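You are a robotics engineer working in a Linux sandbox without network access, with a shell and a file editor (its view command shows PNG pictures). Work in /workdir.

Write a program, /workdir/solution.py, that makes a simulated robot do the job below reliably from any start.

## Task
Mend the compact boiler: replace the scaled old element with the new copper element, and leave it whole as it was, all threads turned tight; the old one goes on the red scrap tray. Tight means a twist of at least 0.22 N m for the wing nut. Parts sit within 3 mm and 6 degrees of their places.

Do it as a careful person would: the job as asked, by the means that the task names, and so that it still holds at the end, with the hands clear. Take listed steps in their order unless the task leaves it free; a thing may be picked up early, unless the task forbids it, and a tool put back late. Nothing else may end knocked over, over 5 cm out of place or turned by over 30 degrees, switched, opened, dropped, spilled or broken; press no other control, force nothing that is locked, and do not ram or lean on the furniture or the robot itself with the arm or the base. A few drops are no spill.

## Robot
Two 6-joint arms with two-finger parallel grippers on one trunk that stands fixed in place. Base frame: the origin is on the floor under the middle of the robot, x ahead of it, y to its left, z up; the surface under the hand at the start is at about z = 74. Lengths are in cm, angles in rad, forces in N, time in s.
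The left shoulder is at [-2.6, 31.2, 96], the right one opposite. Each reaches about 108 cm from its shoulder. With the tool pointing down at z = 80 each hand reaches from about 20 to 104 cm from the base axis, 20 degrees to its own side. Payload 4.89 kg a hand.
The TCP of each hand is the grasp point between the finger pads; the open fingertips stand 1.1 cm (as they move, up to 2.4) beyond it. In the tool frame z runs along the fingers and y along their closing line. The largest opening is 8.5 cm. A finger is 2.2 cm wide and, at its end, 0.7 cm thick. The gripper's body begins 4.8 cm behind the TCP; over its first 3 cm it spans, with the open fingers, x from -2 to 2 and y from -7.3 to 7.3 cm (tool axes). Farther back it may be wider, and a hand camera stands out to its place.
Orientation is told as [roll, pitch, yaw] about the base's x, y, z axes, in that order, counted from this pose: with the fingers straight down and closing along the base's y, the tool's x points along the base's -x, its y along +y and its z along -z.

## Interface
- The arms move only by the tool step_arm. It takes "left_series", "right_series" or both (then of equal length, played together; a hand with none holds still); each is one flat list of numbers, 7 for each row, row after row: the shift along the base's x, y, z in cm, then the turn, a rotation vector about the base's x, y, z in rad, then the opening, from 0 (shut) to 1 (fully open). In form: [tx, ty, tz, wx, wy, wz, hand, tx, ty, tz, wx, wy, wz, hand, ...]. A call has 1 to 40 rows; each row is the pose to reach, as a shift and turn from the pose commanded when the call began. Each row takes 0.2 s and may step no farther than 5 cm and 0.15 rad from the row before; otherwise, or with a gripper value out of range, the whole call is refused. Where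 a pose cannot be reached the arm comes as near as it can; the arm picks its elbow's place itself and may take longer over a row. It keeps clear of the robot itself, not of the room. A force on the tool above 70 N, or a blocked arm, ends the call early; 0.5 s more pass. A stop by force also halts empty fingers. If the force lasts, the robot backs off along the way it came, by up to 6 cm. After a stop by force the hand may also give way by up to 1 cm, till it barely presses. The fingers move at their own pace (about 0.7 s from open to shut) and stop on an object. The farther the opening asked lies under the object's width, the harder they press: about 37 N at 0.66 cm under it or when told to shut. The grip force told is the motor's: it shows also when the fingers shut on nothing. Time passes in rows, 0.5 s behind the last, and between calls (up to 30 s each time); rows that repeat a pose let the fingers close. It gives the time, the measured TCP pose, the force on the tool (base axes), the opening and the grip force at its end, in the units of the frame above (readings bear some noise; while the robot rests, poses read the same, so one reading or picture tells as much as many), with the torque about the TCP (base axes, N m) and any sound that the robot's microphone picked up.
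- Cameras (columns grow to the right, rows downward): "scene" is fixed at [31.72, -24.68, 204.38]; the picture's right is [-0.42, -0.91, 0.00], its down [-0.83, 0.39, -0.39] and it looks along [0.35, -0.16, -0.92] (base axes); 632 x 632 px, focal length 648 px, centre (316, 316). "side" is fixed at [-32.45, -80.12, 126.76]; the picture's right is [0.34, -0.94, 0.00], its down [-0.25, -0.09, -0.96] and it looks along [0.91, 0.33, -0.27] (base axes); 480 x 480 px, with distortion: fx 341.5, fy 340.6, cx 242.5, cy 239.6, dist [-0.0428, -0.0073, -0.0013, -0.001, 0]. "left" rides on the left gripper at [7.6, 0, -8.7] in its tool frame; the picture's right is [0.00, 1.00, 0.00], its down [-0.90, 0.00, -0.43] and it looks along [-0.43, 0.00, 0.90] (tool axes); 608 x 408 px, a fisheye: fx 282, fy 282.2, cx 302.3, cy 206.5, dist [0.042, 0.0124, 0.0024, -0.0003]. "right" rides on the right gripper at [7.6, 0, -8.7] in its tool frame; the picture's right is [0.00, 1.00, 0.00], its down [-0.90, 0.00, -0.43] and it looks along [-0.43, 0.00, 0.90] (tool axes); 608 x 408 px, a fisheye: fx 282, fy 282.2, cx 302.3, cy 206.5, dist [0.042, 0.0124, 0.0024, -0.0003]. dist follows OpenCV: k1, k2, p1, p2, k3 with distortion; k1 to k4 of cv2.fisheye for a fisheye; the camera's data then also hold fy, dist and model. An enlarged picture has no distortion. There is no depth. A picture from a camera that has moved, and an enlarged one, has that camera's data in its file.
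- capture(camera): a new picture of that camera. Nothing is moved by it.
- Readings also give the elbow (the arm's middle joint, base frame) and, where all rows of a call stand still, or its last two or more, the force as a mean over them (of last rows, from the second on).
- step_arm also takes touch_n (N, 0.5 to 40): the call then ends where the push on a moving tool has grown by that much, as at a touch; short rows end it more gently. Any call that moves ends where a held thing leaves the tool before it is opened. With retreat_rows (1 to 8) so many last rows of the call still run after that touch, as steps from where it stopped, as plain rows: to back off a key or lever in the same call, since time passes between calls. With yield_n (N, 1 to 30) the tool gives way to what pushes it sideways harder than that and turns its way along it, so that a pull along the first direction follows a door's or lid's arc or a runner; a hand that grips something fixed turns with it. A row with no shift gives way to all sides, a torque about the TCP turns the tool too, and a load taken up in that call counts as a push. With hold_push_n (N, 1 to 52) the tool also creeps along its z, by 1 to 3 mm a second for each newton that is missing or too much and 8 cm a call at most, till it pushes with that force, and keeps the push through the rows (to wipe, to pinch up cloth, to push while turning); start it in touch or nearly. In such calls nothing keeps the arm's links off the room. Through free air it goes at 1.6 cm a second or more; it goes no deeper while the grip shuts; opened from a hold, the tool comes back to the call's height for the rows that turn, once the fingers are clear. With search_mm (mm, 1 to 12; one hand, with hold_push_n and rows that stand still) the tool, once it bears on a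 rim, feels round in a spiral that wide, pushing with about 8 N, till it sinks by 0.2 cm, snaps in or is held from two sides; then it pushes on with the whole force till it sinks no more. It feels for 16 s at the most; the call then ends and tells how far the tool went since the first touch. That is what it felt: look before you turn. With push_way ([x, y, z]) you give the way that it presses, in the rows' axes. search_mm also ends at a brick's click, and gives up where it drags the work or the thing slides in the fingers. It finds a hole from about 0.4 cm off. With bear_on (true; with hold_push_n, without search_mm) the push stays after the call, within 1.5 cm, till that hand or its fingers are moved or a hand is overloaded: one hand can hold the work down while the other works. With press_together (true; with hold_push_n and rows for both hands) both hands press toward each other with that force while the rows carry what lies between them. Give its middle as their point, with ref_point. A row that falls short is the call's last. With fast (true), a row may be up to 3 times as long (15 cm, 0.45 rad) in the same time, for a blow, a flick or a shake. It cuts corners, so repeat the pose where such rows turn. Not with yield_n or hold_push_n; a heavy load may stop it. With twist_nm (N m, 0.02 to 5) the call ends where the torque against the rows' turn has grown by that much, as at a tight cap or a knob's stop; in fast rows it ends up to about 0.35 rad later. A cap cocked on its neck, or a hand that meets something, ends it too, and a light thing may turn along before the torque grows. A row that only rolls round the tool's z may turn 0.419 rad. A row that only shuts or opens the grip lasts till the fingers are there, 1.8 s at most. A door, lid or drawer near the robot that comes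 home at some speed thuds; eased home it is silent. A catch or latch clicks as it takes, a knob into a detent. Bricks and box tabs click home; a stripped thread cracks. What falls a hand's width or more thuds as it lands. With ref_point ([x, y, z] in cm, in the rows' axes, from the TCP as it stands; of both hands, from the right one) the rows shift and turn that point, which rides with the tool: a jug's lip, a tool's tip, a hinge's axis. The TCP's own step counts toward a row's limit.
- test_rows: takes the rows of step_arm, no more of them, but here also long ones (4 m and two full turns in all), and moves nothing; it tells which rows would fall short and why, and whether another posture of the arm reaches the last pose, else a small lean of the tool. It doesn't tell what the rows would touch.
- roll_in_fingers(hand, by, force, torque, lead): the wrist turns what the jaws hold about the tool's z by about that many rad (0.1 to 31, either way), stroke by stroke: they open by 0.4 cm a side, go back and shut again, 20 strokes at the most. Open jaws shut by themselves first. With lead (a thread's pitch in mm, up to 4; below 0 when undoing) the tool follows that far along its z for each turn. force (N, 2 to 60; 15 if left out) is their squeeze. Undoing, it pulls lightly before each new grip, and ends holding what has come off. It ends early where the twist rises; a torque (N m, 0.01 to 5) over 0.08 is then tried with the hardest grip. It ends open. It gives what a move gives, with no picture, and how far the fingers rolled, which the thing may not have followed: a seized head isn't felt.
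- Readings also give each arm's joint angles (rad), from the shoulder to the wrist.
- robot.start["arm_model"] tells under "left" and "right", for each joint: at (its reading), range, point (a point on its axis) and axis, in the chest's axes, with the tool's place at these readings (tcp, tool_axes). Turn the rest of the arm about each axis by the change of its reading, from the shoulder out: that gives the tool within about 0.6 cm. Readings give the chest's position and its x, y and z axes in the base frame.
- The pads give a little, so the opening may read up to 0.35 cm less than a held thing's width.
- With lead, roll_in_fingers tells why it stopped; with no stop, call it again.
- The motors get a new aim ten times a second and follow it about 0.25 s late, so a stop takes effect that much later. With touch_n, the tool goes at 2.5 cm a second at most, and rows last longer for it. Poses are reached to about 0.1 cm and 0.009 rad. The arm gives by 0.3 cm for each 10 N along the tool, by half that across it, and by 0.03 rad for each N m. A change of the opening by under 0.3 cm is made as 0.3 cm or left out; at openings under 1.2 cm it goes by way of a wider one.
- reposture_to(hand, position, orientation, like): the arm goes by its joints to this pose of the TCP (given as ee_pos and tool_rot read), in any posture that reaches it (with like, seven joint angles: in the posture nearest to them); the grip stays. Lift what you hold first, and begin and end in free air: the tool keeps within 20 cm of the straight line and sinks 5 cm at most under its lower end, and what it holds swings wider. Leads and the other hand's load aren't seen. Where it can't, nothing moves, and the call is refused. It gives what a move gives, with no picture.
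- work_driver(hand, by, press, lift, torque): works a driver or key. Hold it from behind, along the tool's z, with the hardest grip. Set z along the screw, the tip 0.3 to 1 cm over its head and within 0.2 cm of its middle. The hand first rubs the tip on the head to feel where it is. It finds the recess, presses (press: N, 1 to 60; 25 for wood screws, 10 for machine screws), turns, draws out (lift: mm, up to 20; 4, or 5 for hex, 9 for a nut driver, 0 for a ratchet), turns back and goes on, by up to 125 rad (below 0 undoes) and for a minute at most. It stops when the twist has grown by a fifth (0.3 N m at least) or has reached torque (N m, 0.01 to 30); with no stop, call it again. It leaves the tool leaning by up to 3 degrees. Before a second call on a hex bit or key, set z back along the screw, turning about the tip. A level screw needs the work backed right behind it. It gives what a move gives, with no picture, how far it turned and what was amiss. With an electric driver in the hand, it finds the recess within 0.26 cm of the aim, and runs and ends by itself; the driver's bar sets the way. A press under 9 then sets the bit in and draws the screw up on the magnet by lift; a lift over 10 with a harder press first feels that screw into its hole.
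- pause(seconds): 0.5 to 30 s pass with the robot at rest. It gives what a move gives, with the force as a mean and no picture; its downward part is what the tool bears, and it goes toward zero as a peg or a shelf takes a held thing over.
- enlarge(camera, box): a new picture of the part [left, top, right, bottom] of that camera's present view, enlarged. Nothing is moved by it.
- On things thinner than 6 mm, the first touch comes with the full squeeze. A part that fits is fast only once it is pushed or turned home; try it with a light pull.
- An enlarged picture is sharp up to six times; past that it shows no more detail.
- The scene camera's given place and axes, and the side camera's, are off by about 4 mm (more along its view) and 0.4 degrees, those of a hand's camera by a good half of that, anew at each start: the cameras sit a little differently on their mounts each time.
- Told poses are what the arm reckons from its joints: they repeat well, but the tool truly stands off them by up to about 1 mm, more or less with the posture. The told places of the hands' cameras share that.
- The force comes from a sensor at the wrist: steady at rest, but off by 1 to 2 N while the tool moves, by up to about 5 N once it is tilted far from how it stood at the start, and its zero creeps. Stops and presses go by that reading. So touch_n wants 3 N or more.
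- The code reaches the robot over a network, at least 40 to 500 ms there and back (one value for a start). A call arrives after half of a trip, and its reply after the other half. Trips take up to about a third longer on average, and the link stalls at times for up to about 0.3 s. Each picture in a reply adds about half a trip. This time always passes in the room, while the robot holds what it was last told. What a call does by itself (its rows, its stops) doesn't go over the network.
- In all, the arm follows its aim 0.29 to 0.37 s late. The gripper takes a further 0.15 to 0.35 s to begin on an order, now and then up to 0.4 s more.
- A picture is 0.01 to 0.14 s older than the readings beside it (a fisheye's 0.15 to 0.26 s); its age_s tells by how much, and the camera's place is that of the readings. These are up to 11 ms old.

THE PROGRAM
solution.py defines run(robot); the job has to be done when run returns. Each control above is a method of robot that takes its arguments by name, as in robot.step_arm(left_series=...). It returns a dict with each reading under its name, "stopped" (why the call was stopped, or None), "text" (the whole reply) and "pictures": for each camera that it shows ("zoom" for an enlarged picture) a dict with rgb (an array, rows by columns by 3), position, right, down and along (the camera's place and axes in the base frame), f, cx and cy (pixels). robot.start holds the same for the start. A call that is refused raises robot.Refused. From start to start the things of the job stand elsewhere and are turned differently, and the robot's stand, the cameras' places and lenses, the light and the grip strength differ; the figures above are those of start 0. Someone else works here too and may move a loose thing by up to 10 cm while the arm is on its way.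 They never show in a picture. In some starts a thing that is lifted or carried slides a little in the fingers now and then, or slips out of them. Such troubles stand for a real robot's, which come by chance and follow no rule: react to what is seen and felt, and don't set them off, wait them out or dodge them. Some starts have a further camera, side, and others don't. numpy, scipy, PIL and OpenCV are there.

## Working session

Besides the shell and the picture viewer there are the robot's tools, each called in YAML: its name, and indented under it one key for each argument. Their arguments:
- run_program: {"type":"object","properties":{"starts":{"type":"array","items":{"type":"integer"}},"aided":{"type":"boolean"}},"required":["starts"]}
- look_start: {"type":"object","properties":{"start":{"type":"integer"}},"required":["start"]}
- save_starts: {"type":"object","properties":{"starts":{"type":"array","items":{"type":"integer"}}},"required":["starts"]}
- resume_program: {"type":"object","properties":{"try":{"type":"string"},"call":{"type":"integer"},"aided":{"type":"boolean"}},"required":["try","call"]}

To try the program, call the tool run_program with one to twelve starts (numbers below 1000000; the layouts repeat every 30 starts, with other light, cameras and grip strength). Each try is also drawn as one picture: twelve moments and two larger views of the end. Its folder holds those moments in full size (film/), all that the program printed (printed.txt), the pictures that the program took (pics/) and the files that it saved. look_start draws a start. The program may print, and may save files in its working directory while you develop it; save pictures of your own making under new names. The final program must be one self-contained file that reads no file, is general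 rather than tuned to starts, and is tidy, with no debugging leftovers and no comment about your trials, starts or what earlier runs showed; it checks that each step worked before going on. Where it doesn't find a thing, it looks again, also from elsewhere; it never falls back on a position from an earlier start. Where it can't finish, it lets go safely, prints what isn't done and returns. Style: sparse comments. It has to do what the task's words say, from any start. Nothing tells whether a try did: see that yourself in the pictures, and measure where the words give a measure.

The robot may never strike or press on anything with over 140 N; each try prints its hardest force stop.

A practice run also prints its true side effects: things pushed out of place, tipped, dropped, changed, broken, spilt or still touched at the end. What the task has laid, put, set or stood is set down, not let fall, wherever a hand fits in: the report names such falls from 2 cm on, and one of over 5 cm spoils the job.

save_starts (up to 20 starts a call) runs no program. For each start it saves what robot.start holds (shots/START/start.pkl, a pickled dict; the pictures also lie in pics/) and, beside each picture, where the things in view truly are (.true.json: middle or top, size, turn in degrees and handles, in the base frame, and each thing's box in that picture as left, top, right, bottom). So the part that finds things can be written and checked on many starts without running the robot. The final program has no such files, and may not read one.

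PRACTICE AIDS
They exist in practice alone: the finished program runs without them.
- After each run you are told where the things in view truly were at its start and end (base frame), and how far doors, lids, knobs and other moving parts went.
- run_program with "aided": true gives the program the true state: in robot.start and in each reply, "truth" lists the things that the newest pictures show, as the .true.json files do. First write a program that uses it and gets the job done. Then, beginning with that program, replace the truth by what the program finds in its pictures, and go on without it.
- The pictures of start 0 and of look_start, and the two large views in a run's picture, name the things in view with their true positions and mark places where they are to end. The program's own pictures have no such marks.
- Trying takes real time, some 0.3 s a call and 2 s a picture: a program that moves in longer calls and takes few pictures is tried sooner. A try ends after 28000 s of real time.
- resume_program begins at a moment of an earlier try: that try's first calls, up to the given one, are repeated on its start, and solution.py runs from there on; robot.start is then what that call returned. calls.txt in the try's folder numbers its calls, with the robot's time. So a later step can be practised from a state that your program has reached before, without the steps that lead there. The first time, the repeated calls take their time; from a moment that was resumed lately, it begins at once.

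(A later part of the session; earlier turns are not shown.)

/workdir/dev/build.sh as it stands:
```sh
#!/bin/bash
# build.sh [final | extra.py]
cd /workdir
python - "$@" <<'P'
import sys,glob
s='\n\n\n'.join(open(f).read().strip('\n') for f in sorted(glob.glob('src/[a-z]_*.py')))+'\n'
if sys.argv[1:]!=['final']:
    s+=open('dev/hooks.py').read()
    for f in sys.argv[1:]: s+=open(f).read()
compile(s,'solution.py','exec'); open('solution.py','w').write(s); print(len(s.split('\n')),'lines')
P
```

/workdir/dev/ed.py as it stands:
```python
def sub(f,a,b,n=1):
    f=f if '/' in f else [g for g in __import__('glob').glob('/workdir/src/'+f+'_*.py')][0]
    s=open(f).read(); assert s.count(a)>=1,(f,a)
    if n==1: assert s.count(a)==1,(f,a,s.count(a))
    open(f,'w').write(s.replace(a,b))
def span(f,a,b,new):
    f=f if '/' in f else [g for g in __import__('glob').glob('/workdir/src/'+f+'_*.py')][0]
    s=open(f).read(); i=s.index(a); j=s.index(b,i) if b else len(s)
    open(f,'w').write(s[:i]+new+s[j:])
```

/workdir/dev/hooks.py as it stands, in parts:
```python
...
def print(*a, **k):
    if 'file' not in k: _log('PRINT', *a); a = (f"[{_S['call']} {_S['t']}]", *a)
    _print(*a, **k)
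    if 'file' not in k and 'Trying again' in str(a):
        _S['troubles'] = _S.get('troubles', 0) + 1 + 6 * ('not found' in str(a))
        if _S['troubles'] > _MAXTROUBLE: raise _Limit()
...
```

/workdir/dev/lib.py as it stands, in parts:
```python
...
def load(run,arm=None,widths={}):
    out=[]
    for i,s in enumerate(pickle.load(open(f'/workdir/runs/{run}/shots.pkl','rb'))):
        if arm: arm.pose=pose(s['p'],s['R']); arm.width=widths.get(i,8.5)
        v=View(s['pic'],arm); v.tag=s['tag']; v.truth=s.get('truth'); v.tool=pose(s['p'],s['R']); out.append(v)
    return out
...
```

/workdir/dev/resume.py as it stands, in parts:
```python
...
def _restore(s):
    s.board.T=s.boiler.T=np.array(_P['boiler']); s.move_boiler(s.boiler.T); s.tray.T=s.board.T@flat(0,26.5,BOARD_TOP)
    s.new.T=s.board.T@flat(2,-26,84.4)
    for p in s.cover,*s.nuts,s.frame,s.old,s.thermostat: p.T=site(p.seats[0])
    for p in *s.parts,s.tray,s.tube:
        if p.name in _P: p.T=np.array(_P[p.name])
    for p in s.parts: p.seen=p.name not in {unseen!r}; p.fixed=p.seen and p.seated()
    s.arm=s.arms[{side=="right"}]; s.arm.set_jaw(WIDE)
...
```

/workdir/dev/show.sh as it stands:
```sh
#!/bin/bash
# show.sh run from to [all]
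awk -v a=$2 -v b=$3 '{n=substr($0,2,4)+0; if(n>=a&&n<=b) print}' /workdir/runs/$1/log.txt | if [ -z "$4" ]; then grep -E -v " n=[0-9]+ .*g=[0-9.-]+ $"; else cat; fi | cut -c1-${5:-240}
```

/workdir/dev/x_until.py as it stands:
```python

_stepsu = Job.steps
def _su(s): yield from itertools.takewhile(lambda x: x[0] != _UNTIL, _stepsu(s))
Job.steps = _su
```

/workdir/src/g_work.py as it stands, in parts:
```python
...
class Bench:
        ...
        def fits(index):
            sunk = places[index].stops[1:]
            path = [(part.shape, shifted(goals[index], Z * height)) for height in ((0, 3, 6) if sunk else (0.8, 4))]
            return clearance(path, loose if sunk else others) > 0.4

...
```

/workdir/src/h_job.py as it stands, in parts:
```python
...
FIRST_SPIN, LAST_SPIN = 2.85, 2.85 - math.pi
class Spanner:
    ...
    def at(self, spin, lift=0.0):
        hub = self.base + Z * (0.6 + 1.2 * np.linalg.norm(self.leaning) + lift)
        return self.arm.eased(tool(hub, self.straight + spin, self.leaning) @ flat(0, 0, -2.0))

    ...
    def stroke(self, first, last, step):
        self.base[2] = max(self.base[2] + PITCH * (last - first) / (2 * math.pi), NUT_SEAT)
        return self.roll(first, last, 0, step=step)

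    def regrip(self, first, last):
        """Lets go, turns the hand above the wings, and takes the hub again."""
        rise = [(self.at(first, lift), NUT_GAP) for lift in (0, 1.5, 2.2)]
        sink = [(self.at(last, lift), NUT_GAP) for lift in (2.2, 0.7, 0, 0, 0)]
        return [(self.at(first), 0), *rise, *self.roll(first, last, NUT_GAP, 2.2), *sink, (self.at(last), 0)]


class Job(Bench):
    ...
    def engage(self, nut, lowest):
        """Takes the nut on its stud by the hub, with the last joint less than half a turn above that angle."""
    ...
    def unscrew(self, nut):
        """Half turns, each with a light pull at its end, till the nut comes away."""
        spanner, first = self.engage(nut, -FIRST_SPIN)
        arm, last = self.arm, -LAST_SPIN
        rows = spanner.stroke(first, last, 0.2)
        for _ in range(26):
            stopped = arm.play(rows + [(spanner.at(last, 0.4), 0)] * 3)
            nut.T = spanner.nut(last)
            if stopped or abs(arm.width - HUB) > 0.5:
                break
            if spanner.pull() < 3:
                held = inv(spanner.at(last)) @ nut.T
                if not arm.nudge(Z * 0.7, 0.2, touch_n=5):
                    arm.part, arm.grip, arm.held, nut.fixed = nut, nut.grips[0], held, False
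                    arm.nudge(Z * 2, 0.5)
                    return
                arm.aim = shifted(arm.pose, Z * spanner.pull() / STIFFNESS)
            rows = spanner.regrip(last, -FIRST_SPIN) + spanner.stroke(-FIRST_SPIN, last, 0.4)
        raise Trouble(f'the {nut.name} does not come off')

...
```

```bash
cd /workdir && dev/show.sh 027_start181 193 196 all 250; cat dev/see.py; python dev/see.py 027_start181:195 2>&1 | tail -3; grep -n "new element" runs/027_start181/log.txt | head -5 | cut -c1-250; grep -A4 ">> pick new" runs/026_start151/log.txt | cut -c1-200
```

```text
[ 193  677.6] check old element: seen 0.49 at [ 0.02 26.7  84.79] yaw -150.5 moved [-0.12  0.21  0.  ] ERR [-0.06  0.04  0.1 ] yaw -0.3 tilt 0.0/1 
[ 193  677.6] >> pick new element (2.16, 0.15)
[ 194  684.3]    l n=24  p=[  4.63 -25.26  91.16] r=[-0.   -0.59 -0.47] f=[-0.4  0.2  1.9] tz=-0.04 w=3.28 g=0.2 
[ 195  684.3] check new element: seen 0.11 at [  7.57 -27.13  84.45] yaw 16.6 moved [ 0.26 -0.35  0.  ] ERR [-1.15  1.5   1.66] yaw 0.8 tilt 0.0/72 
[ 195  684.3] PRINT Trying again: the new element is not where it was.
[ 196  687.9]    l n=5 {'touch_n': 10} p=[  2.72 -24.15  94.43] r=[-0.   -0.59 -0.47] f=[-0.3  0.4  1.5] tz=-0.06 w=3.28 g=0.0 
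[ 196  687.9] >> locate new element
"""see.py run:call,call ..."""
import sys; sys.path.insert(0,'dev')
from lib import *
ims=[]
for a in sys.argv[1:]:
    run,calls=a.split(':'); calls=list(map(int,calls.split(',')))
    for r in records(run):
        if r['call'] in calls:
            vs,oth=views_of(r,run)
            for v in vs: ims.append(overlay(v,[(globals()[r['shape']],r['T'])],oth,up=520/v.rgb.shape[1],gamma=0.7))
show(ims,3)
26:[  24   56.6] >> locate new element
34:[  36   96.2] scan new element cpu 22 0.56 [  7.31 -26.85  81.32] t0.02 | 0.56 [  7.31 -26.85  81.32] t0.02 | 0.56 [  7.31 -26.85  81.32] t0.02 | 0.56 [  7.31 -26.85  81.32] t0.02 ERR [-0.02 -0.03  0.12] yaw 0.1 tilt 1.3/1
37:[  40  138.5] measure new element cpu 8 0.61 [  7.32 -26.82  81.36] t0.03 | 0.61 [  7.32 -26.82  81.36] t0.03 | 0.61 [  7.32 -26.82  81.36] t0.03 | 0.61 [  7.32 -26.82  81.36] t0.03 ERR [-0.01  0.    0.16] yaw -0.1 tilt 1.5/1
100:[  92  328.6] check new element: seen 0.46 at [  7.33 -26.77  84.45] yaw 14.7 moved [ 0.03 -0.02  0.  ] ERR [-0.    0.05  0.16] yaw 0.8 tilt 0.0/1 
214:[ 193  677.6] >> pick new element (2.16, 0.15)
[ 149  449.7] >> pick new element (2.16, 0.15)
[ 150  455.5]    l n=24  p=[  4.73 -25.08  91.13] r=[ 0.   -0.6  -0.49] f=[-0.1  0.3  2.5] tz=0.0 w=3.28 g=0.1 
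[ 151  455.5] check new element: seen 0.42 at [  7.43 -26.71  84.41] yaw 14.4 moved [ 0.03 -0.02  0.  ] ERR [-0.1   0.04  0.11] yaw 0.3 tilt 0.0/1 
[ 152  457.0]    l n=2  p=[  5.59 -25.56  89.72] r=[ 0.   -0.59 -0.48] f=[-0.9  1.2  1.8] tz=-0.04 w=3.28 g=0.1 
[ 153  458.4]    l n=4 {'touch_n': 6} p=[  6.34 -26.12  88.5 ] r=[ 0.   -0.6  -0.48] f=[-0.5  1.1  2.7] tz=-0.05 w=3.28 g=0.1 
```

```bash
cd /workdir && python dev/see.py 027_start181:195 026_start151:151 027_start181:92 2>&1 | tail -3; dev/show.sh 027_start181 196 208 "" 250; python - <<'P'
import pickle
f=open('runs/027_start181/fits.pkl','rb')
while True:
    try: r=pickle.load(f)
    except EOFError: break
    if 85<r['call']<210: print(r['call'],[(t['centre'],t.get('tilt')) for t in r['truth'] if 'new' in t['name']],end='; ')
P
```

```text
[ 196  687.9] >> locate new element
[ 202  703.6] scan new element cpu 25 0.51 [  8.48 -28.61  79.79] t1.25 | 0.51 [  8.48 -28.61  79.79] t1.25 | 0.51 [  8.48 -28.61  79.79] t1.25 | 0.51 [  8.48 -28.61  79.79] t1.25 ERR [-0.05  0.08  0.09] yaw 0.5 tilt 71.4/71
[ 206  745.8] measure new element cpu 9 0.51 [  8.47 -28.62  79.81] t1.25 | 0.51 [  8.47 -28.62  79.81] t1.25 | 0.51 [  8.47 -28.62  79.81] t1.25 | 0.51 [  8.48 -28.62  79.81] t1.25 ERR [-0.06  0.07  0.11] yaw 0.3 tilt 71.5/71
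87 [([96.5, -5.8, 81.2], 1)]; 89 [([96.5, -5.8, 81.2], 1)]; 92 [([96.5, -5.8, 81.2], 1)]; 94 [([96.5, -5.8, 81.2], 1)]; 96 [([96.5, -5.8, 81.2], 1)]; 98 [([96.5, -5.8, 81.2], 1)]; 104 [([96.5, -5.8, 81.2], 1)]; 106 [([96.5, -5.8, 81.2], 1)]; 108 [([96.5, -5.8, 81.2], 1)]; 110 [([96.5, -5.8, 81.2], 1)]; 116 [([96.5, -5.8, 81.2], 1)]; 120 [([96.5, -5.8, 81.2], 1)]; 122 [([96.5, -5.8, 81.2], 1)]; 144 [([96.5, -5.8, 81.2], 1)]; 145 [([96.5, -5.8, 81.2], 1)]; 150 [([96.5, -5.8, 81.2], 1)]; 152 [([96.5, -5.8, 81.2], 1)]; 160 [([96.5, -5.8, 81.2], 1)]; 161 [([96.5, -5.8, 81.2], 1)]; 166 [([96.5, -5.8, 81.2], 1)]; 168 [([96.5, -5.8, 81.2], 1)]; 176 [([96.5, -5.8, 81.2], 1)]; 177 [([96.5, -5.8, 81.2], 1)]; 181 [([96.5, -5.8, 81.2], 1)]; 185 [([96.5, -5.8, 81.2], 1)]; 187 [([96.5, -5.8, 81.2], 1)]; 188 [([96.5, -5.8, 81.2], 1)]; 193 [([96.5, -5.8, 81.2], 1)]; 195 [([97.9, -7.6, 79.7], 72)]; 202 [([97.8, -7.6, 79.7], 71)]; 206 [([97.8, -7.6, 79.7], 71)]; 
```

View /tmp/a.png

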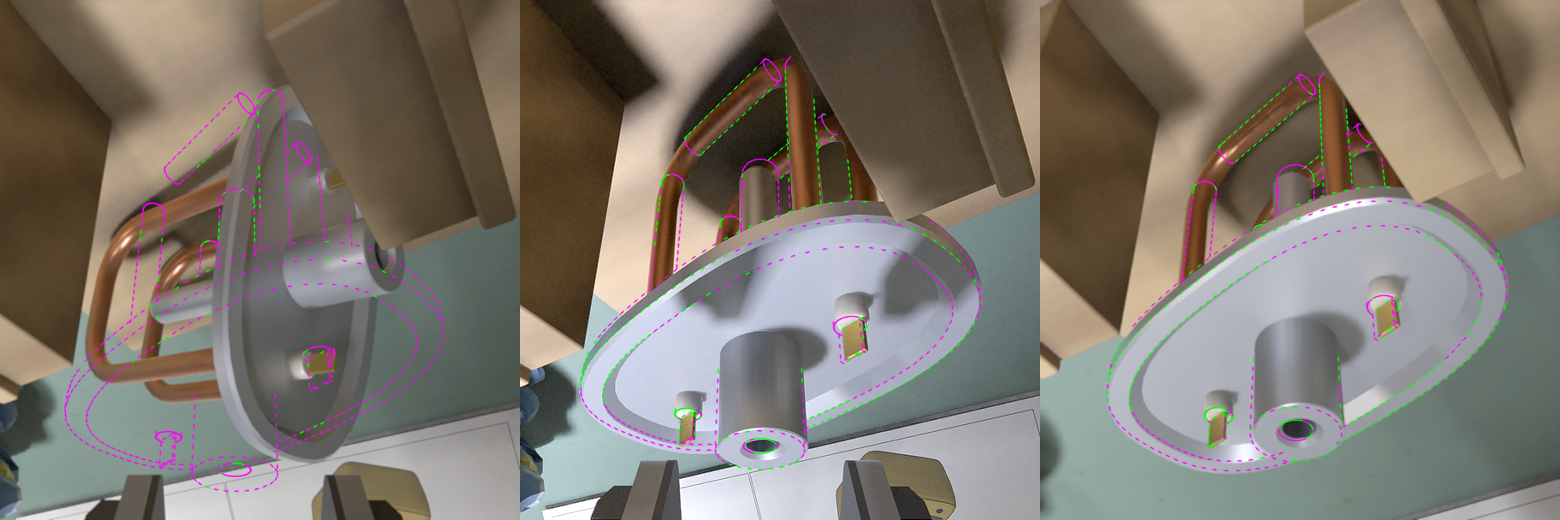

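```bash
cd /workdir && OMP_NUM_THREADS=1 timeout 560 python dev/mock.py $(seq 0 14) 2>&1 | grep -E " ok|rror|FAIL|nut.*w [^1]" | cut -c1-130 | tr '\n' ';'; dev/build.sh dev/x_move.py
```

```text
   ok sim 540s cpu 4.0s;   ok sim 548s cpu 3.8s;   ok sim 639s cpu 4.6s;   ok sim 563s cpu 4.0s;   ok sim 544s cpu 4.4s;   ok sim 547s cpu 3.9s;   ok sim 543s cpu 3.9s;   ok sim 580s cpu 4.0s;   ok sim 550s cpu 4.0s;   ok sim 541s cpu 4.1s;   ok sim 638s cpu 4.8s;   ok sim 550s cpu 4.1s;   ok sim 579s cpu 4.3s;   ok sim 557s cpu 8.5s;   ok sim 566s cpu 9.4s;1885 lines
```

run_program:
  starts: [182,183,184,186,189,190,191,192,193,194]
  aided: true

```text
start 182: the program ran to its end; ended at 1571 s after 498 calls; force stops 0; side effects: none; picture: runs/028_start182/film.png
truly, at the start (base frame, cm): new copper element middle [88.9, -29.5, 79.2], turned -2.0 degrees; service cover middle [82.7, -0.9, 93.6], turned -103.0 degrees; red scrap tray top [88.9, 24.8, 75.6], turned -103.0 degrees
truly, at the end (base frame, cm): oval gasket middle [82.6, -0.9, 90.0], turned -104.0 degrees; new copper element middle [82.5, -1.0, 87.1], turned 76.0 degrees; clamp frame middle [82.6, -1.0, 91.5], turned -104.0 degrees; wing nut middle [84.4, 6.6, 92.2], turned -26.0 degrees; wing nut middle [80.8, -8.5, 92.2], turned -33.0 degrees; stem thermostat middle [82.6, -0.9, 90.2], turned -103.0 degrees; service cover middle [82.6, -0.9, 93.6], turned -104.0 degrees; scaled old element middle [88.8, 24.8, 81.6], turned -104.0 degrees
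[158 510.9] MOVE boiler [ 2.28 -7.26  0.  ]
[158 510.9] MOVE new [ 3.37 -6.54  0.  ]
[161 527.9] Trying again: the new element is not where it was.
[207 711.8] Trying again: the boiler is not where it was.
[271 911.6] MOVE frame [-4.71  3.31  0.  ]
[273 914.8] Trying again: the clamp frame is not where it was.
[498 1571.2] The boiler is mended.

start 183: the program ran to its end; ended at 1285 s after 439 calls; force stops 0; side effects: none; picture: runs/028_start183/film.png
truly, at the start (base frame, cm): new copper element middle [85.5, -41.3, 81.2], turned 91.0 degrees; service cover middle [82.4, -11.9, 93.6], turned -102.0 degrees; red scrap tray top [88.1, 14.0, 75.6], turned -102.0 degrees
truly, at the end (base frame, cm): new copper element middle [82.5, -12.0, 87.1], turned 77.0 degrees; service cover middle [82.5, -12.0, 93.6], turned -103.0 degrees; scaled old element middle [85.8, 12.8, 81.6], turned -102.0 degrees; red scrap tray top [88.2, 13.9, 75.6], turned -102.0 degrees
[87 293.6] MOVE boiler [8.72 3.   0.  ]
[89 297.4] Trying again: the right wing nut is not seen on its stud.
[201 624.4] MOVE frame [-4.74  4.2   0.  ]
[203 628.3] Trying again: the clamp frame is not where it was.
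[235 732.9] MOVE nut [-3.34  3.52  0.  ]
[237 738.4] Trying again: the left wing nut is not where it was.
[439 1285.0] The boiler is mended.

start 184: the program ran to its end; ended at 1203 s after 427 calls; force stops 0; side effects: none; picture: runs/028_start184/film.png
truly, at the start (base frame, cm): new copper element middle [74.5, -16.6, 81.2], turned 101.0 degrees; service cover middle [80.8, 11.0, 93.6], turned -93.0 degrees; red scrap tray top [81.9, 37.4, 75.6], turned -93.0 degrees
truly, at the end (base frame, cm): new copper element middle [80.9, 10.9, 87.1], turned 88.0 degrees; service cover middle [80.8, 10.9, 93.6], turned -93.0 degrees; scaled old element middle [82.4, 37.3, 81.6], turned -92.0 degrees; red scrap tray top [82.0, 37.4, 75.6], turned -93.0 degrees
[9 20.8] MOVE boiler [ 4.08 -4.92  0.  ]
[11 25.8] Trying again: the cover is not where it was.
[106 336.8] MOVE boiler [4.79 0.37 0.  ]
[108 341.6] Trying again: the right wing nut is not seen on its stud.
[237 696.3] MOVE nut [-3.88 -3.87  0.  ]
[239 701.0] Trying again: the left wing nut is not where it was.
[427 1202.9] The boiler is mended.

start 186: the program ran to its end; ended at 1204 s after 400 calls; force stops 0; side effects: none; picture: runs/028_start186/film.png
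truly, at the start (base frame, cm): new copper element middle [92.2, -3.1, 81.4], turned -61.0 degrees; service cover middle [81.6, 23.2, 93.6], turned -81.0 degrees; red scrap tray top [77.5, 49.4, 75.6], turned -81.0 degrees
truly, at the end (base frame, cm): new copper element middle [81.7, 23.3, 87.1], turned -81.0 degrees; service cover middle [81.7, 23.2, 93.6], turned -81.0 degrees; scaled old element middle [77.6, 49.2, 81.6], turned -81.0 degrees; red scrap tray top [77.6, 49.4, 75.6], turned -81.0 degrees
[187 542.8] MOVE nut [1.07 4.84 0.  ]
[189 548.1] Trying again: the left wing nut is not where it was.
[349 1013.9] MOVE cover [-6.03 -7.9   0.  ]
[351 1018.6] Trying again: the cover is not where it was.
[387 1130.5] MOVE old [1.13 4.21 0.  ]
[400 1204.1] The boiler is mended.

start 189: the program ran to its end; ended at 1270 s after 404 calls; force stops 0; side effects: none; picture: runs/028_start189/film.png
truly, at the start (base frame, cm): new copper element middle [79.4, -51.5, 81.2], turned 113.0 degrees; service cover middle [84.0, -22.5, 93.6], turned -121.0 degrees; red scrap tray top [97.7, 0.2, 75.6], turned -121.0 degrees
truly, at the end (base frame, cm): new copper element middle [84.0, -22.5, 87.1], turned 59.0 degrees; service cover middle [84.0, -22.5, 93.6], turned -122.0 degrees; scaled old element middle [94.7, 0.1, 81.6], turned -121.0 degrees; red scrap tray top [97.7, 0.2, 75.6], turned -121.0 degrees
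[133 472.2] MOVE tray [ 3.62 -2.17  0.  ]
[144 494.7] Trying again: the scrap tray is not where it was.
[183 596.0] MOVE frame [-7.88 -5.66  0.  ]
[185 602.8] Trying again: the clamp frame is not where it was.
[389 1183.6] MOVE old [ 9.31 -2.42  0.  ]
[404 1269.9] The boiler is mended.

start 190: the program ran to its end; ended at 1289 s after 417 calls; force stops 0; side effects: none; picture: runs/028_start190/film.png
truly, at the start (base frame, cm): new copper element middle [69.7, -31.2, 81.2], turned 10.0 degrees; service cover middle [81.6, -6.5, 93.6], turned -105.0 degrees; red scrap tray top [88.4, 19.1, 75.6], turned -105.0 degrees
truly, at the end (base frame, cm): oval gasket middle [81.6, -6.6, 90.0], turned -105.0 degrees; new copper element middle [81.6, -6.7, 87.1], turned 75.0 degrees; clamp frame middle [81.6, -6.6, 91.5], turned -105.0 degrees; wing nut middle [83.6, 1.0, 92.2], turned -30.0 degrees; wing nut middle [79.6, -14.1, 92.2], turned -16.0 degrees; stem thermostat middle [81.6, -6.6, 90.2], turned -105.0 degrees; service cover middle [81.6, -6.6, 93.6], turned -105.0 degrees; scaled old element middle [88.3, 19.2, 81.6], turned 166.0 degrees; red scrap tray top [88.4, 19.1, 75.6], turned -105.0 degrees
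[141 485.4] MOVE tray [1.47 3.85 0.  ]
[153 518.4] Trying again: the scrap tray is not where it was.
[191 610.1] MOVE frame [-7.09 -2.09  0.  ]
[193 614.1] Trying again: the clamp frame is not where it was.
[221 713.0] MOVE nut [2.91 9.4  0.  ]
[224 728.9] Trying again: the left wing nut is not where it was.
[417 1289.1] The boiler is mended.

start 191: the program ran to its end; ended at 1617 s after 354 calls; force stops 0; side effects: sh element on the floor; picture: runs/028_start191/film.png
truly, at the start (base frame, cm): new copper element middle [90.5, -11.3, 81.2], turned -179.0 degrees; service cover middle [88.4, 15.8, 93.6], turned -99.0 degrees; red scrap tray top [92.6, 41.9, 75.6], turned -99.0 degrees
truly, at the end (base frame, cm): oval gasket middle [88.5, 15.7, 90.0], turned -99.0 degrees; new copper element middle [101.0, 55.1, 2.9], turned 112.0 degrees; clamp frame middle [78.4, 8.7, 90.9], turned -99.0 degrees; wing nut middle [80.7, 22.8, 91.2], turned -9.0 degrees; wing nut middle [80.2, 19.0, 91.2], turned -9.0 degrees; stem thermostat middle [73.0, -15.3, 80.6], turned -99.0 degrees; service cover middle [76.5, 42.1, 79.4], turned -100.0 degrees; scaled old element middle [92.7, 41.7, 81.6], turned -99.0 degrees
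[157 497.0] MOVE boiler [-5.7  -7.51  0.  ]
[157 497.0] MOVE new [-5.13 -3.17  0.  ]
[159 503.3] Trying again: the new element is not where it was.
[257 1049.7] Trying again: the new element cannot be turned the right way up.
[328 1451.2] Trying again: the new element cannot be turned the right way up.
[351 1606.0] Stopped: the new element slipped out of the fingers. Not done: fit the new element; fit the clamp frame; screw the left wing nut on; screw the right wing nut on; tighten the left wing nut once more; fit the thermostat; m; fit the cover; see that the old element is still on the tray; take the hands away.

start 192: the program ran to its end; ended at 1140 s after 401 calls; force stops 0; side effects: none; picture: runs/028_start192/film.png
truly, at the start (base frame, cm): new copper element middle [94.1, -17.1, 81.2], turned 4.0 degrees; service cover middle [81.2, 11.4, 93.6], turned -87.0 degrees; red scrap tray top [79.7, 37.8, 75.6], turned -87.0 degrees
truly, at the end (base frame, cm): new copper element middle [81.3, 11.4, 87.1], turned 93.0 degrees; service cover middle [81.3, 11.3, 93.6], turned -86.0 degrees; scaled old element middle [86.0, 38.0, 81.6], turned -86.0 degrees; red scrap tray top [79.7, 37.8, 75.6], turned -87.0 degrees
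[141 461.8] MOVE tray [ 6.42 -0.16  0.  ]
[157 489.1] MOVE new [-1.55 -7.11  0.  ]
[160 505.7] Trying again: the new element is not where it was.
[210 643.9] MOVE nut [0.61 5.47 0.  ]
[212 648.6] Trying again: the left wing nut is not where it was.
[401 1140.3] The boiler is mended.

start 193: the program ran to its end; ended at 1205 s after 439 calls; force stops 0; side effects: none; picture: runs/028_start193/film.png
truly, at the start (base frame, cm): new copper element middle [66.0, -40.3, 81.2], turned -90.0 degrees; service cover middle [87.7, -20.0, 93.6], turned -122.0 degrees; red scrap tray top [101.8, 2.4, 75.6], turned -122.0 degrees; blue t-shirt middle [67.7, -72.1, 78.4], its own corners (two of the hem, then the upper outer ends) [[59.4, -67.8, 74.3], [69.6, -71.1, 74.2], [54.0, -78.7, 75.2], [65.1, -63.4, 74.1]], the middle of its top edge [75.4, -80.7, 74.4], 12% lying open
truly, at the end (base frame, cm): new copper element middle [87.7, -19.9, 87.1], turned -122.0 degrees; service cover middle [87.7, -19.9, 93.6], turned -122.0 degrees; scaled old element middle [98.6, 2.2, 81.6], turned -123.0 degrees; red scrap tray top [101.8, 2.5, 75.6], turned -122.0 degrees
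[9 21.1] MOVE boiler [7.52 1.38 0.  ]
[11 26.5] Trying again: the cover is not where it was.
[185 537.2] MOVE new [-2.09  6.8   0.  ]
[187 542.9] Trying again: the new element is not where it was.
[223 648.3] MOVE frame [-0.81 -5.17  0.  ]
[225 651.8] Trying again: the clamp frame is not where it was.
[439 1205.1] The boiler is mended.

start 194: the program ran to its end; ended at 569 s after 170 calls; force stops 0; side effects: none; picture: runs/028_start194/film.png
truly, at the start (base frame, cm): new copper element middle [75.8, -7.1, 81.2], turned -138.0 degrees; service cover middle [84.8, 20.1, 93.6], turned -96.0 degrees; red scrap tray top [87.6, 46.5, 75.6], turned -96.0 degrees
truly, at the end (base frame, cm): new copper element middle [71.8, -2.2, 81.2], turned -156.0 degrees; clamp frame middle [84.8, 19.6, 91.9], turned -94.0 degrees; wing nut middle [76.6, 26.0, 91.5], turned -3.0 degrees; wing nut middle [84.4, 11.8, 93.6], turned 8.0 degrees; stem thermostat middle [71.1, -11.6, 80.6], turned -96.0 degrees; service cover middle [71.3, 45.6, 79.4], turned -96.0 degrees; scaled old element middle [84.8, 19.4, 87.5], turned -94.0 degrees; red scrap tray top [87.7, 46.5, 75.6], turned -96.0 degrees; compact boiler middle [85.8, 19.3, 84.3], turned -94.0 degrees; repair board middle [83.6, 20.3, 79.7], turned -96.0 degrees; scrap tray middle [87.7, 46.5, 76.7], turned -96.0 degrees
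[123 423.9] Trying again: the right wing nut slipped out of the fingers.
[145 511.5] Trying again: the right wing nut does not come off.
[149 519.6] Trying again: the right wing nut is not seen on its stud.
[156 535.9] Trying again: the right wing nut is not seen on its stud.
[163 552.2] Trying again: the right wing nut is not seen on its stud.
[170 568.3] Trying again: the right wing nut is not seen on its stud.
dev limit
```

```bash
cd /workdir && dev/show.sh 028_start194 116 157 all 270
```

```text
[ 116  382.2]    l n=29  p=[ 0.04 -7.84 94.24] r=[0.01 0.01 0.09] f=[-3.2  0.5 -4.1] tz=-0.03 w=1.48 g=39.0 
[ 117  389.8]    l n=29  p=[ 0.03 -7.85 94.31] r=[0.   0.01 0.1 ] f=[-3.1  0.7 -4.2] tz=-0.02 w=1.48 g=39.1 
[ 118  397.4]    l n=29  p=[ 0.04 -7.85 94.36] r=[0.   0.01 0.1 ] f=[-2.8  0.2 -5.7] tz=-0.02 w=1.48 g=38.7 
[ 119  405.3]    l n=29  p=[ 0.06 -7.84 94.42] r=[0.01 0.01 0.1 ] f=[-3.4  0.4 -4. ] tz=-0.01 w=1.48 g=38.4 
[ 120  413.0]    l n=29  p=[ 0.04 -7.83 94.49] r=[0.   0.01 0.1 ] f=[-2.6  0.6 -5.9] tz=-0.02 w=1.48 g=38.7 
[ 121  420.4]    l n=29  p=[ 0.09 -7.81 94.94] r=[0.   0.   0.09] f=[-0.2  0.6 -0.2] tz=-0.01 w=1.48 g=38.9 
[ 122  422.2]    l n=5 {'touch_n': 5} p=[ 0.06 -7.82 95.59] r=[0.   0.   0.09] f=[-0.2  0.5 -0.1] tz=0.0 w=1.48 g=39.1 
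[ 123  423.9]    l n=5  p=[ 0.07 -7.83 97.62] r=[0.   0.   0.09] f=[-0.2  0.2 -0.4] tz=0.0 w=0.0 g=30.9 stopped in row 5 (left hand): the held thing left the tool; the commanded pose is now the measured one
[ 123  423.9] PRINT Trying again: the right wing nut slipped out of the fingers.
[ 124  425.5]    l n=1  p=[ 0.07 -7.83 97.62] r=[0.   0.   0.09] f=[-0.5  0.3 -0.3] tz=0.0 w=2.81 g=0.1 
[ 125  428.1]    l n=5 {'touch_n': 10} p=[  0.06  -7.83 101.62] r=[0.   0.   0.09] f=[-0.1  0.5 -0.3] tz=-0.01 w=2.81 g=0.1 
[ 126  432.1]    l n=12  p=[-13.97 -21.89  96.14] r=[ 0.   -0.   -0.59] f=[-0.7  0.5  0.2] tz=0.01 w=8.53 g=0.0 
[ 127  432.1] check new element: seen 0.65 at [-10.66 -23.54  84.4 ] yaw -60.5 moved [ 0.04 -0.01  0.  ] ERR [-0.03  0.04  0.1 ] yaw -0.3 tilt 0.0/1 
[ 127  432.1] >> locate right wing nut
[ 128  437.0]    l n=19  p=[  2.21  -2.44 107.16] r=[ 0.    0.   -2.06] f=[-0.2  0.6  0.7] tz=0.01 w=8.53 g=0.1 
[ 130  441.6]    l n=18  p=[ -5.56  -6.49 107.32] r=[ 0.    0.   -0.36] f=[0.2 0.5 0.3] tz=0.01 w=8.53 g=0.1 
[ 132  446.2]    l n=18  p=[ -2.41 -13.04 107.22] r=[-0.1   0.01  1.33] f=[-0.2  0.5  0. ] tz=-0.01 w=8.53 g=0.1 
[ 133  446.2] scan right wing nut cpu 9 0.60 [ 0.09 -7.75 92.93] t0.01 | 0.60 [ 0.09 -7.75 92.92] t0.01 | 0.60 [ 0.09 -7.75 92.93] t0.01 | 0.60 [ 0.09 -7.75 92.92] t0.01 ERR [-0.03  0.06  0.03] yaw 0.1 tilt 0.3/0
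[ 134  482.5]    l n=27  p=[ -0.58  -6.04 103.95] r=[ 0.    0.   -1.36] f=[-0.1  0.2  0.4] tz=0.02 w=8.53 g=0.1 
[ 136  487.7]    l n=21  p=[  0.06  -7.88 100.27] r=[-0.    0.    0.64] f=[-0.3  0.1  0.7] tz=0.02 w=8.53 g=0.1 
[ 137  487.7] measure right wing nut cpu 3 0.72 [ 0.09 -7.74 92.97] t0.01 | 0.72 [ 0.09 -7.74 92.97] t0.01 | 0.72 [ 0.09 -7.74 92.97] t0.01 | 0.72 [ 0.09 -7.74 92.97] t0.01 ERR [-0.03  0.06  0.07] yaw 0.5 tilt 0.4/0
[ 137  487.7] >> unscrew right wing nut
[ 138  499.6]    l n=21  p=[ 0.09 -7.8  98.51] r=[ 0.   -0.01 -1.48] f=[-0.1  0.2  0.6] tz=0.02 w=2.81 g=0.2 
[ 139  499.6] check right wing nut: seen 0.89 at [ 0.14 -7.77 91.92] yaw -78.7 moved [ 0.05 -0.03  0.  ] ERR [0.02 0.03 0.07] yaw 0.4 tilt 0.0/0 
[ 140  501.8]    l n=4  p=[ 0.19 -7.81 98.51] r=[ 0.   -0.   -3.05] f=[-0.5  0.2  0.4] tz=0.01 w=2.81 g=0.0 
[ 141  502.9]    l n=2  p=[ 0.1  -7.69 96.93] r=[ 0.    0.   -3.04] f=[0.3 0.2 0.5] tz=0.02 w=2.81 g=0.1 
[ 142  504.5]    l n=4 {'touch_n': 6} p=[ 0.13 -7.8  95.29] r=[ 0.    0.   -3.05] f=[-0.1  0.3  0.8] tz=0.02 w=2.81 g=0.0 
[ 143  505.7]    l n=2 {'touch_n': 6} p=[ 0.14 -7.79 94.51] r=[-0.01 -0.01 -3.04] f=[-0.1  0.4  0.8] tz=0.01 w=2.81 g=0.1 
[ 144  507.3]    l n=1  p=[ 0.15 -7.82 94.53] r=[-0.01 -0.   -3.04] f=[ 0.1 -1.1  1.3] tz=0.02 w=1.48 g=39.1 
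[ 145  511.5]    l n=19  p=[-0.43 -7.46 94.79] r=[ 0.    0.02 -0.25] f=[-4.   3.2 -0.3] tz=0.02 w=0.0 g=30.1 stopped in row 15 (left hand): the held thing left the tool; the commanded pose is now the measured one
[ 145  511.5] PRINT Trying again: the right wing nut does not come off.
[ 146  513.5]    l n=1  p=[-0.3  -7.01 94.83] r=[ 0.01  0.02 -0.24] f=[ 1.4 10.3 -0.6] tz=0.05 w=2.83 g=0.0 
[ 147  516.0]    l n=6 {'touch_n': 10} p=[-0.23 -7.61 98.7 ] r=[ 0.    0.01 -0.26] f=[-0.1  0.2 -0.4] tz=0.01 w=2.81 g=0.0 
[ 147  516.0] >> unscrew right wing nut
[ 148  519.6]    l n=14  p=[ 0.1  -7.75 98.64] r=[ 0.   -0.   -1.48] f=[-0.2  0.2  0.7] tz=0.03 w=2.81 g=0.1 
[ 149  519.6] check right wing nut: seen 0.70 at [ 0.6  -8.6  91.98] yaw -74.1 moved [ 0.37 -0.87  0.  ] ERR [ 0.09 -0.24 -0.56] yaw 2.0 tilt 0.0/2 
[ 149  519.6] PRINT Trying again: the right wing nut is not seen on its stud.
[ 150  523.2]    l n=5 {'touch_n': 10} p=[  0.19  -7.76 102.62] r=[ 0.   -0.   -1.48] f=[-0.1  0.1 -0.2] tz=0.0 w=2.81 g=0.0 
[ 151  527.8]    l n=14  p=[-13.96 -21.89  96.1 ] r=[ 0.    0.   -0.59] f=[0.  0.4 0.7] tz=0.02 w=8.53 g=0.0 
[ 152  527.8] check new element: seen 0.65 at [-10.67 -23.56  84.4 ] yaw -60.5 moved [-0.01 -0.02  0.  ] ERR [-0.04  0.02  0.1 ] yaw -0.3 tilt 0.0/1 
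[ 152  527.8] >> locate right wing nut
[ 153  531.3]    l n=12  p=[ -0.11  -8.51 101.53] r=[-0.    0.   -0.38] f=[-0.2  0.2  0.1] tz=0.02 w=8.53 g=0.1 
[ 154  531.3] check right wing nut: seen 0.75 at [ 0.75 -8.26 91.98] yaw -75.2 moved [0.19 0.32 0.  ] ERR [ 0.27  0.08 -0.56] yaw 1.0 tilt 0.0/2 
[ 154  531.3] >> unscrew right wing nut
[ 155  535.9]    l n=13  p=[ 0.78 -8.25 98.61] r=[-0.   -0.   -1.48] f=[-0.3  0.2  1. ] tz=0.02 w=2.76 g=0.1 
[ 156  535.9] check right wing nut: seen 0.67 at [ 0.61 -8.54 91.98] yaw -75.7 moved [-0.17 -0.27  0.  ] ERR [ 0.1  -0.19 -0.56] yaw 0.5 tilt 0.0/2 
[ 156  535.9] PRINT Trying again: the right wing nut is not seen on its stud.
[ 157  539.4]    l n=5 {'touch_n': 10} p=[  0.82  -8.25 102.58] r=[-0.   -0.   -1.48] f=[-0.2 -0.3  0.2] tz=0.0 w=2.76 g=0.0 
```

```bash
cd /workdir && dev/show.sh 025_start121 132 148 all 200; echo; grep -A14 ">> unscrew right" runs/028_start194/log.txt | head -18 | cut -c1-160; echo; for f in runs/02[0-8]_*/log.txt runs/01[6-9]_*/log.txt; do n=$(grep -c ">> unscrew" $f); if [ $n -gt 2 ]; then echo $f $n; fi; done
```

```text
[ 132  498.3]    l n=1  p=[ 0.16 -7.73 94.57] r=[ 0.01  0.   -3.03] f=[ 0.7 -2.   0.8] tz=0.02 w=1.48 g=42.6 
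[ 133  502.1]    l n=19  p=[-0.24 -7.02 94.84] r=[ 0.    0.02 -0.58] f=[-4.8  2.   1. ] tz=-0.05 w=0.0 g=32.1 stopped in row 13 (left hand): the held thing left the tool; the commanded pose is now the
[ 133  502.1] PRINT Trying again: the right wing nut does not come off.
[ 134  504.2]    l n=1  p=[-0.25 -7.03 94.81] r=[ 0.    0.03 -0.58] f=[-1.4 -2.1  0.1] tz=-0.03 w=2.85 g=1.2 
[ 135  506.9]    l n=6 {'touch_n': 10} p=[-0.14 -7.09 98.79] r=[ 0.    0.02 -0.58] f=[0.1 0.6 0. ] tz=-0.01 w=2.81 g=0.1 
[ 135  506.9] >> unscrew right wing nut
[ 136  509.9]    l n=11  p=[ 0.22 -7.74 98.61] r=[ 0.    0.   -1.47] f=[ 0.1  0.  -0.2] tz=0.0 w=2.81 g=0.1 
[ 137  509.9] check right wing nut: seen 0.87 at [ 0.12 -8.14 92.01] yaw -170.8 moved [-0.02 -0.42  0.  ] ERR [0.07 0.03 0.16] yaw 0.3 tilt 0.0/0 
[ 138  511.7]    l n=1  p=[ 0.16 -8.17 98.59] r=[ 0.    0.   -1.36] f=[0.4 0.5 0.2] tz=-0.02 w=2.81 g=0.0 
[ 139  512.9]    l n=2  p=[ 0.14 -8.18 97.03] r=[ 0.    0.   -1.36] f=[0.2 0.4 0.6] tz=0.0 w=2.81 g=0.0 
[ 140  514.6]    l n=4 {'touch_n': 6} p=[ 0.15 -8.09 95.42] r=[ 0.    0.   -1.36] f=[0.  0.3 0.4] tz=0.01 w=2.81 g=0.0 
[ 141  515.8]    l n=2 {'touch_n': 6} p=[ 0.09 -8.13 94.57] r=[ 0.    0.   -1.36] f=[-0.1  0.4  0.3] tz=0.01 w=2.81 g=0.0 
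[ 142  517.5]    l n=1  p=[ 0.1  -8.13 94.57] r=[ 0.    0.   -1.36] f=[0.3 0.1 0.2] tz=-0.01 w=1.48 g=43.1 
[ 143  520.5]    l n=11  p=[ 0.06 -8.14 94.97] r=[-0.   -0.    0.11] f=[ 0.6  0.  -0.3] tz=-0.02 w=1.48 g=43.0 
[ 144  522.3]    l n=5 {'touch_n': 5} p=[ 0.06 -8.16 95.69] r=[-0.   -0.    0.11] f=[ 0.2  0.  -0.1] tz=0.0 w=1.48 g=42.9 
[ 145  524.2]    l n=5  p=[ 0.09 -8.15 97.71] r=[-0.   -0.    0.11] f=[ 0.4  0.1 -0.2] tz=-0.03 w=1.48 g=43.1 
[ 145  524.2] >> put ('boiler', array([-8.8,  2. , 90.2]), 0.0)
[ 145  524.2] >> lower ('boiler', array([-8.8,  2. , 90.2]), 0.0)
[ 146  526.9]    l n=9  p=[-8.7   2.04 95.3 ] r=[-0.01  0.01  0.05] f=[ 0.   0.2 -0.2] tz=0.01 w=1.48 g=42.8 
[ 147  526.9] check_grip right wing nut: seen 0.79 at [-8.68  2.09 92.63] yaw -89.9 moved [ 0.03  0.06 -0.07] ERR [0.03 0.08 0.09] yaw 0.3 tilt 0.6/0 
[ 148  526.9] check boiler: seen 0.55 at [ 0.42 -0.31  0.  ] yaw -0.8 moved [ 0.31 -0.35  0.  ] ERR [-1.06  0.05  0.3 ] yaw 0.4 tilt 0.0/0 

[ 101  313.4] >> unscrew right wing nut
[ 102  317.8]    l n=15  p=[ 0.06 -7.82 97.69] r=[-0.    0.   -1.48] f=[-0.3  0.3  0.9] tz=0.02 w=2.81 g=0.1 
[ 103  317.8] check right wing nut: seen 0.84 at [ 0.08 -7.79 91.1 ] yaw -0.2 moved [-0.02 -0.04  0.  ] ERR [ 0.06  0.01 -0.05] yaw -0.1 tilt 0.0/0 
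[ 104  319.3]    l n=1  p=[ 0.06 -7.81 97.7 ] r=[-0.    0.   -1.68] f=[-0.2  0.5  0.6] tz=0.02 w=2.81 g=0.0 
[ 105  320.5]    l n=2  p=[ 0.06 -7.8  96.11] r=[-0.    0.   -1.68] f=[-0.1  0.2  0.7] tz=0.03 w=2.81 g=0.1 
[ 106  322.1]    l n=4 {'touch_n': 6} p=[ 0.12 -7.8  94.44] r=[ 0.   -0.01 -1.68] f=[0.  0.3 0.7] tz=0.02 w=2.81 g=0.0 
[ 107  323.3]    l n=2 {'touch_n': 6} p=[ 0.12 -7.81 93.75] r=[-0.    0.   -1.68] f=[0.  0.1 0.4] tz=0.01 w=2.81 g=0.1 
[ 108  324.7]    l n=1  p=[ 0.03 -7.8  93.77] r=[-0.01  0.   -1.68] f=[-3.   0.7  1. ] tz=-0.02 w=1.48 g=39.3 
[ 109  328.1]    l n=12  p=[ 0.03 -7.79 93.8 ] r=[-0.    0.01  0.09] f=[-2.5  0.4 -6.4] tz=-0.02 w=1.48 g=39.2 
[ 110  335.7]    l n=29  p=[-0.04 -7.83 93.85] r=[0.   0.01 0.1 ] f=[-5.9  0.9 -6.2] tz=-0.02 w=1.48 g=39.2 
[ 111  343.6]    l n=29  p=[-0.03 -7.83 93.89] r=[0.   0.01 0.1 ] f=[-5.4  0.3 -6.8] tz=-0.02 w=1.48 g=38.9 
[ 112  351.0]    l n=29  p=[-0.03 -7.85 93.96] r=[0.   0.01 0.09] f=[-2.6  1.  -7.9] tz=-0.02 w=1.48 g=38.8 
[ 113  358.7]    l n=29  p=[-0.   -7.84 94.01] r=[-0.    0.01  0.1 ] f=[-2.7  0.4 -6.8] tz=-0.02 w=1.48 g=38.9 
[ 114  366.4]    l n=29  p=[-0.01 -7.83 94.12] r=[0.   0.01 0.1 ] f=[-2.7  0.9 -6.2] tz=-0.04 w=1.48 g=39.3 
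[ 115  374.6]    l n=29  p=[ 0.04 -7.81 94.11] r=[0.   0.01 0.1 ] f=[-3.4  0.6 -4.9] tz=0.0 w=1.48 g=39.0 
--
[ 137  487.7] >> unscrew right wing nut
[ 138  499.6]    l n=21  p=[ 0.09 -7.8  98.51] r=[ 0.   -0.01 -1.48] f=[-0.1  0.2  0.6] tz=0.02 w=2.81 g=0.2 

runs/025_start121/log.txt 4
runs/027_start181/log.txt 3
runs/027_start184/log.txt 3
runs/027_start187/log.txt 3
runs/028_start183/log.txt 3
runs/028_start184/log.txt 3
runs/028_start194/log.txt 7
```

```bash
cd /workdir && cp -r src dev/src_028 && PYTHONPATH=dev python - <<'P'
from ed import *
sub('h',"""        \"\"\"Half turns, each with a light pull at its end, till the nut comes away.\"\"\"
        spanner, first = self.engage(nut, -FIRST_SPIN)
        arm, last = self.arm, -LAST_SPIN
        rows = spanner.stroke(first, last, 0.2)
        for _ in range(26):
""","""        \"\"\"Light pulls with half turns between them, till the nut comes away.\"\"\"
        spanner, last = self.engage(nut, -FIRST_SPIN)
        arm, rows = self.arm, []
        for _ in range(27):
""")
sub('h',"""            rows = spanner.regrip(last, -FIRST_SPIN) + spanner.stroke(-FIRST_SPIN, last, 0.4)
""","""            if rows:
                rows = spanner.regrip(last, -FIRST_SPIN) + spanner.stroke(-FIRST_SPIN, last, 0.4)
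            else:
                rows, last = [(spanner.at(last), 0), *spanner.stroke(last, -LAST_SPIN, 0.2)], -LAST_SPIN
""")
P
sed -i "s/s.board.T=s.boiler.T=np.array(_P\['boiler'\]); s.move_boiler/s.board.T=s.boiler.T=np.array(_P['boiler']); s.tube.seen=False; s.move_boiler/" dev/resume.py
python dev/resume.py 028_start194 137 14 left 'take the right wing nut off'; echo "_UNTIL='take the clamp frame off'" > dev/x_u.py; dev/build.sh dev/x_res.py dev/x_until.py dev/x_u.py; sed -n 135,139p runs/028_start194/calls.txt | cut -c1-100
```

```text
1887 lines
135 482.7 s enlarge
136 487.7 s step_arm
137 487.9 s enlarge
138 499.6 s step_arm
139 499.8 s enlarge
```

resume_program:
  try: "028_start194"
  call: 137
  aided: true

```text
start 194: the program ran to its end; ended at 540 s after 27 calls; force stops 0; side effects: none; picture: runs/029_start194/film.png
truly, at the start (base frame, cm): new copper element middle [75.8, -7.1, 81.2], turned -138.0 degrees; service cover middle [84.8, 20.1, 93.6], turned -96.0 degrees; red scrap tray top [87.6, 46.5, 75.6], turned -96.0 degrees
truly, at the end (base frame, cm): new copper element middle [71.8, -2.2, 81.2], turned -156.0 degrees; clamp frame middle [84.9, 20.1, 91.5], turned -96.0 degrees; wing nut middle [76.9, 26.9, 91.2], turned -6.0 degrees; wing nut middle [76.5, 22.9, 91.2], turned 175.0 degrees; stem thermostat middle [71.1, -11.6, 80.6], turned -96.0 degrees; service cover middle [71.3, 45.6, 79.4], turned -96.0 degrees; scaled old element middle [84.9, 20.1, 87.1], turned -96.0 degrees; red scrap tray top [87.7, 46.5, 75.6], turned -96.0 degrees; compact boiler middle [85.8, 20.0, 83.9], turned -96.0 degrees; repair board middle [83.6, 20.3, 79.7], turned -96.0 degrees; scrap tray middle [87.7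, 46.5, 76.7], turned -96.0 degrees
[25 539.9] The boiler is mended.
```

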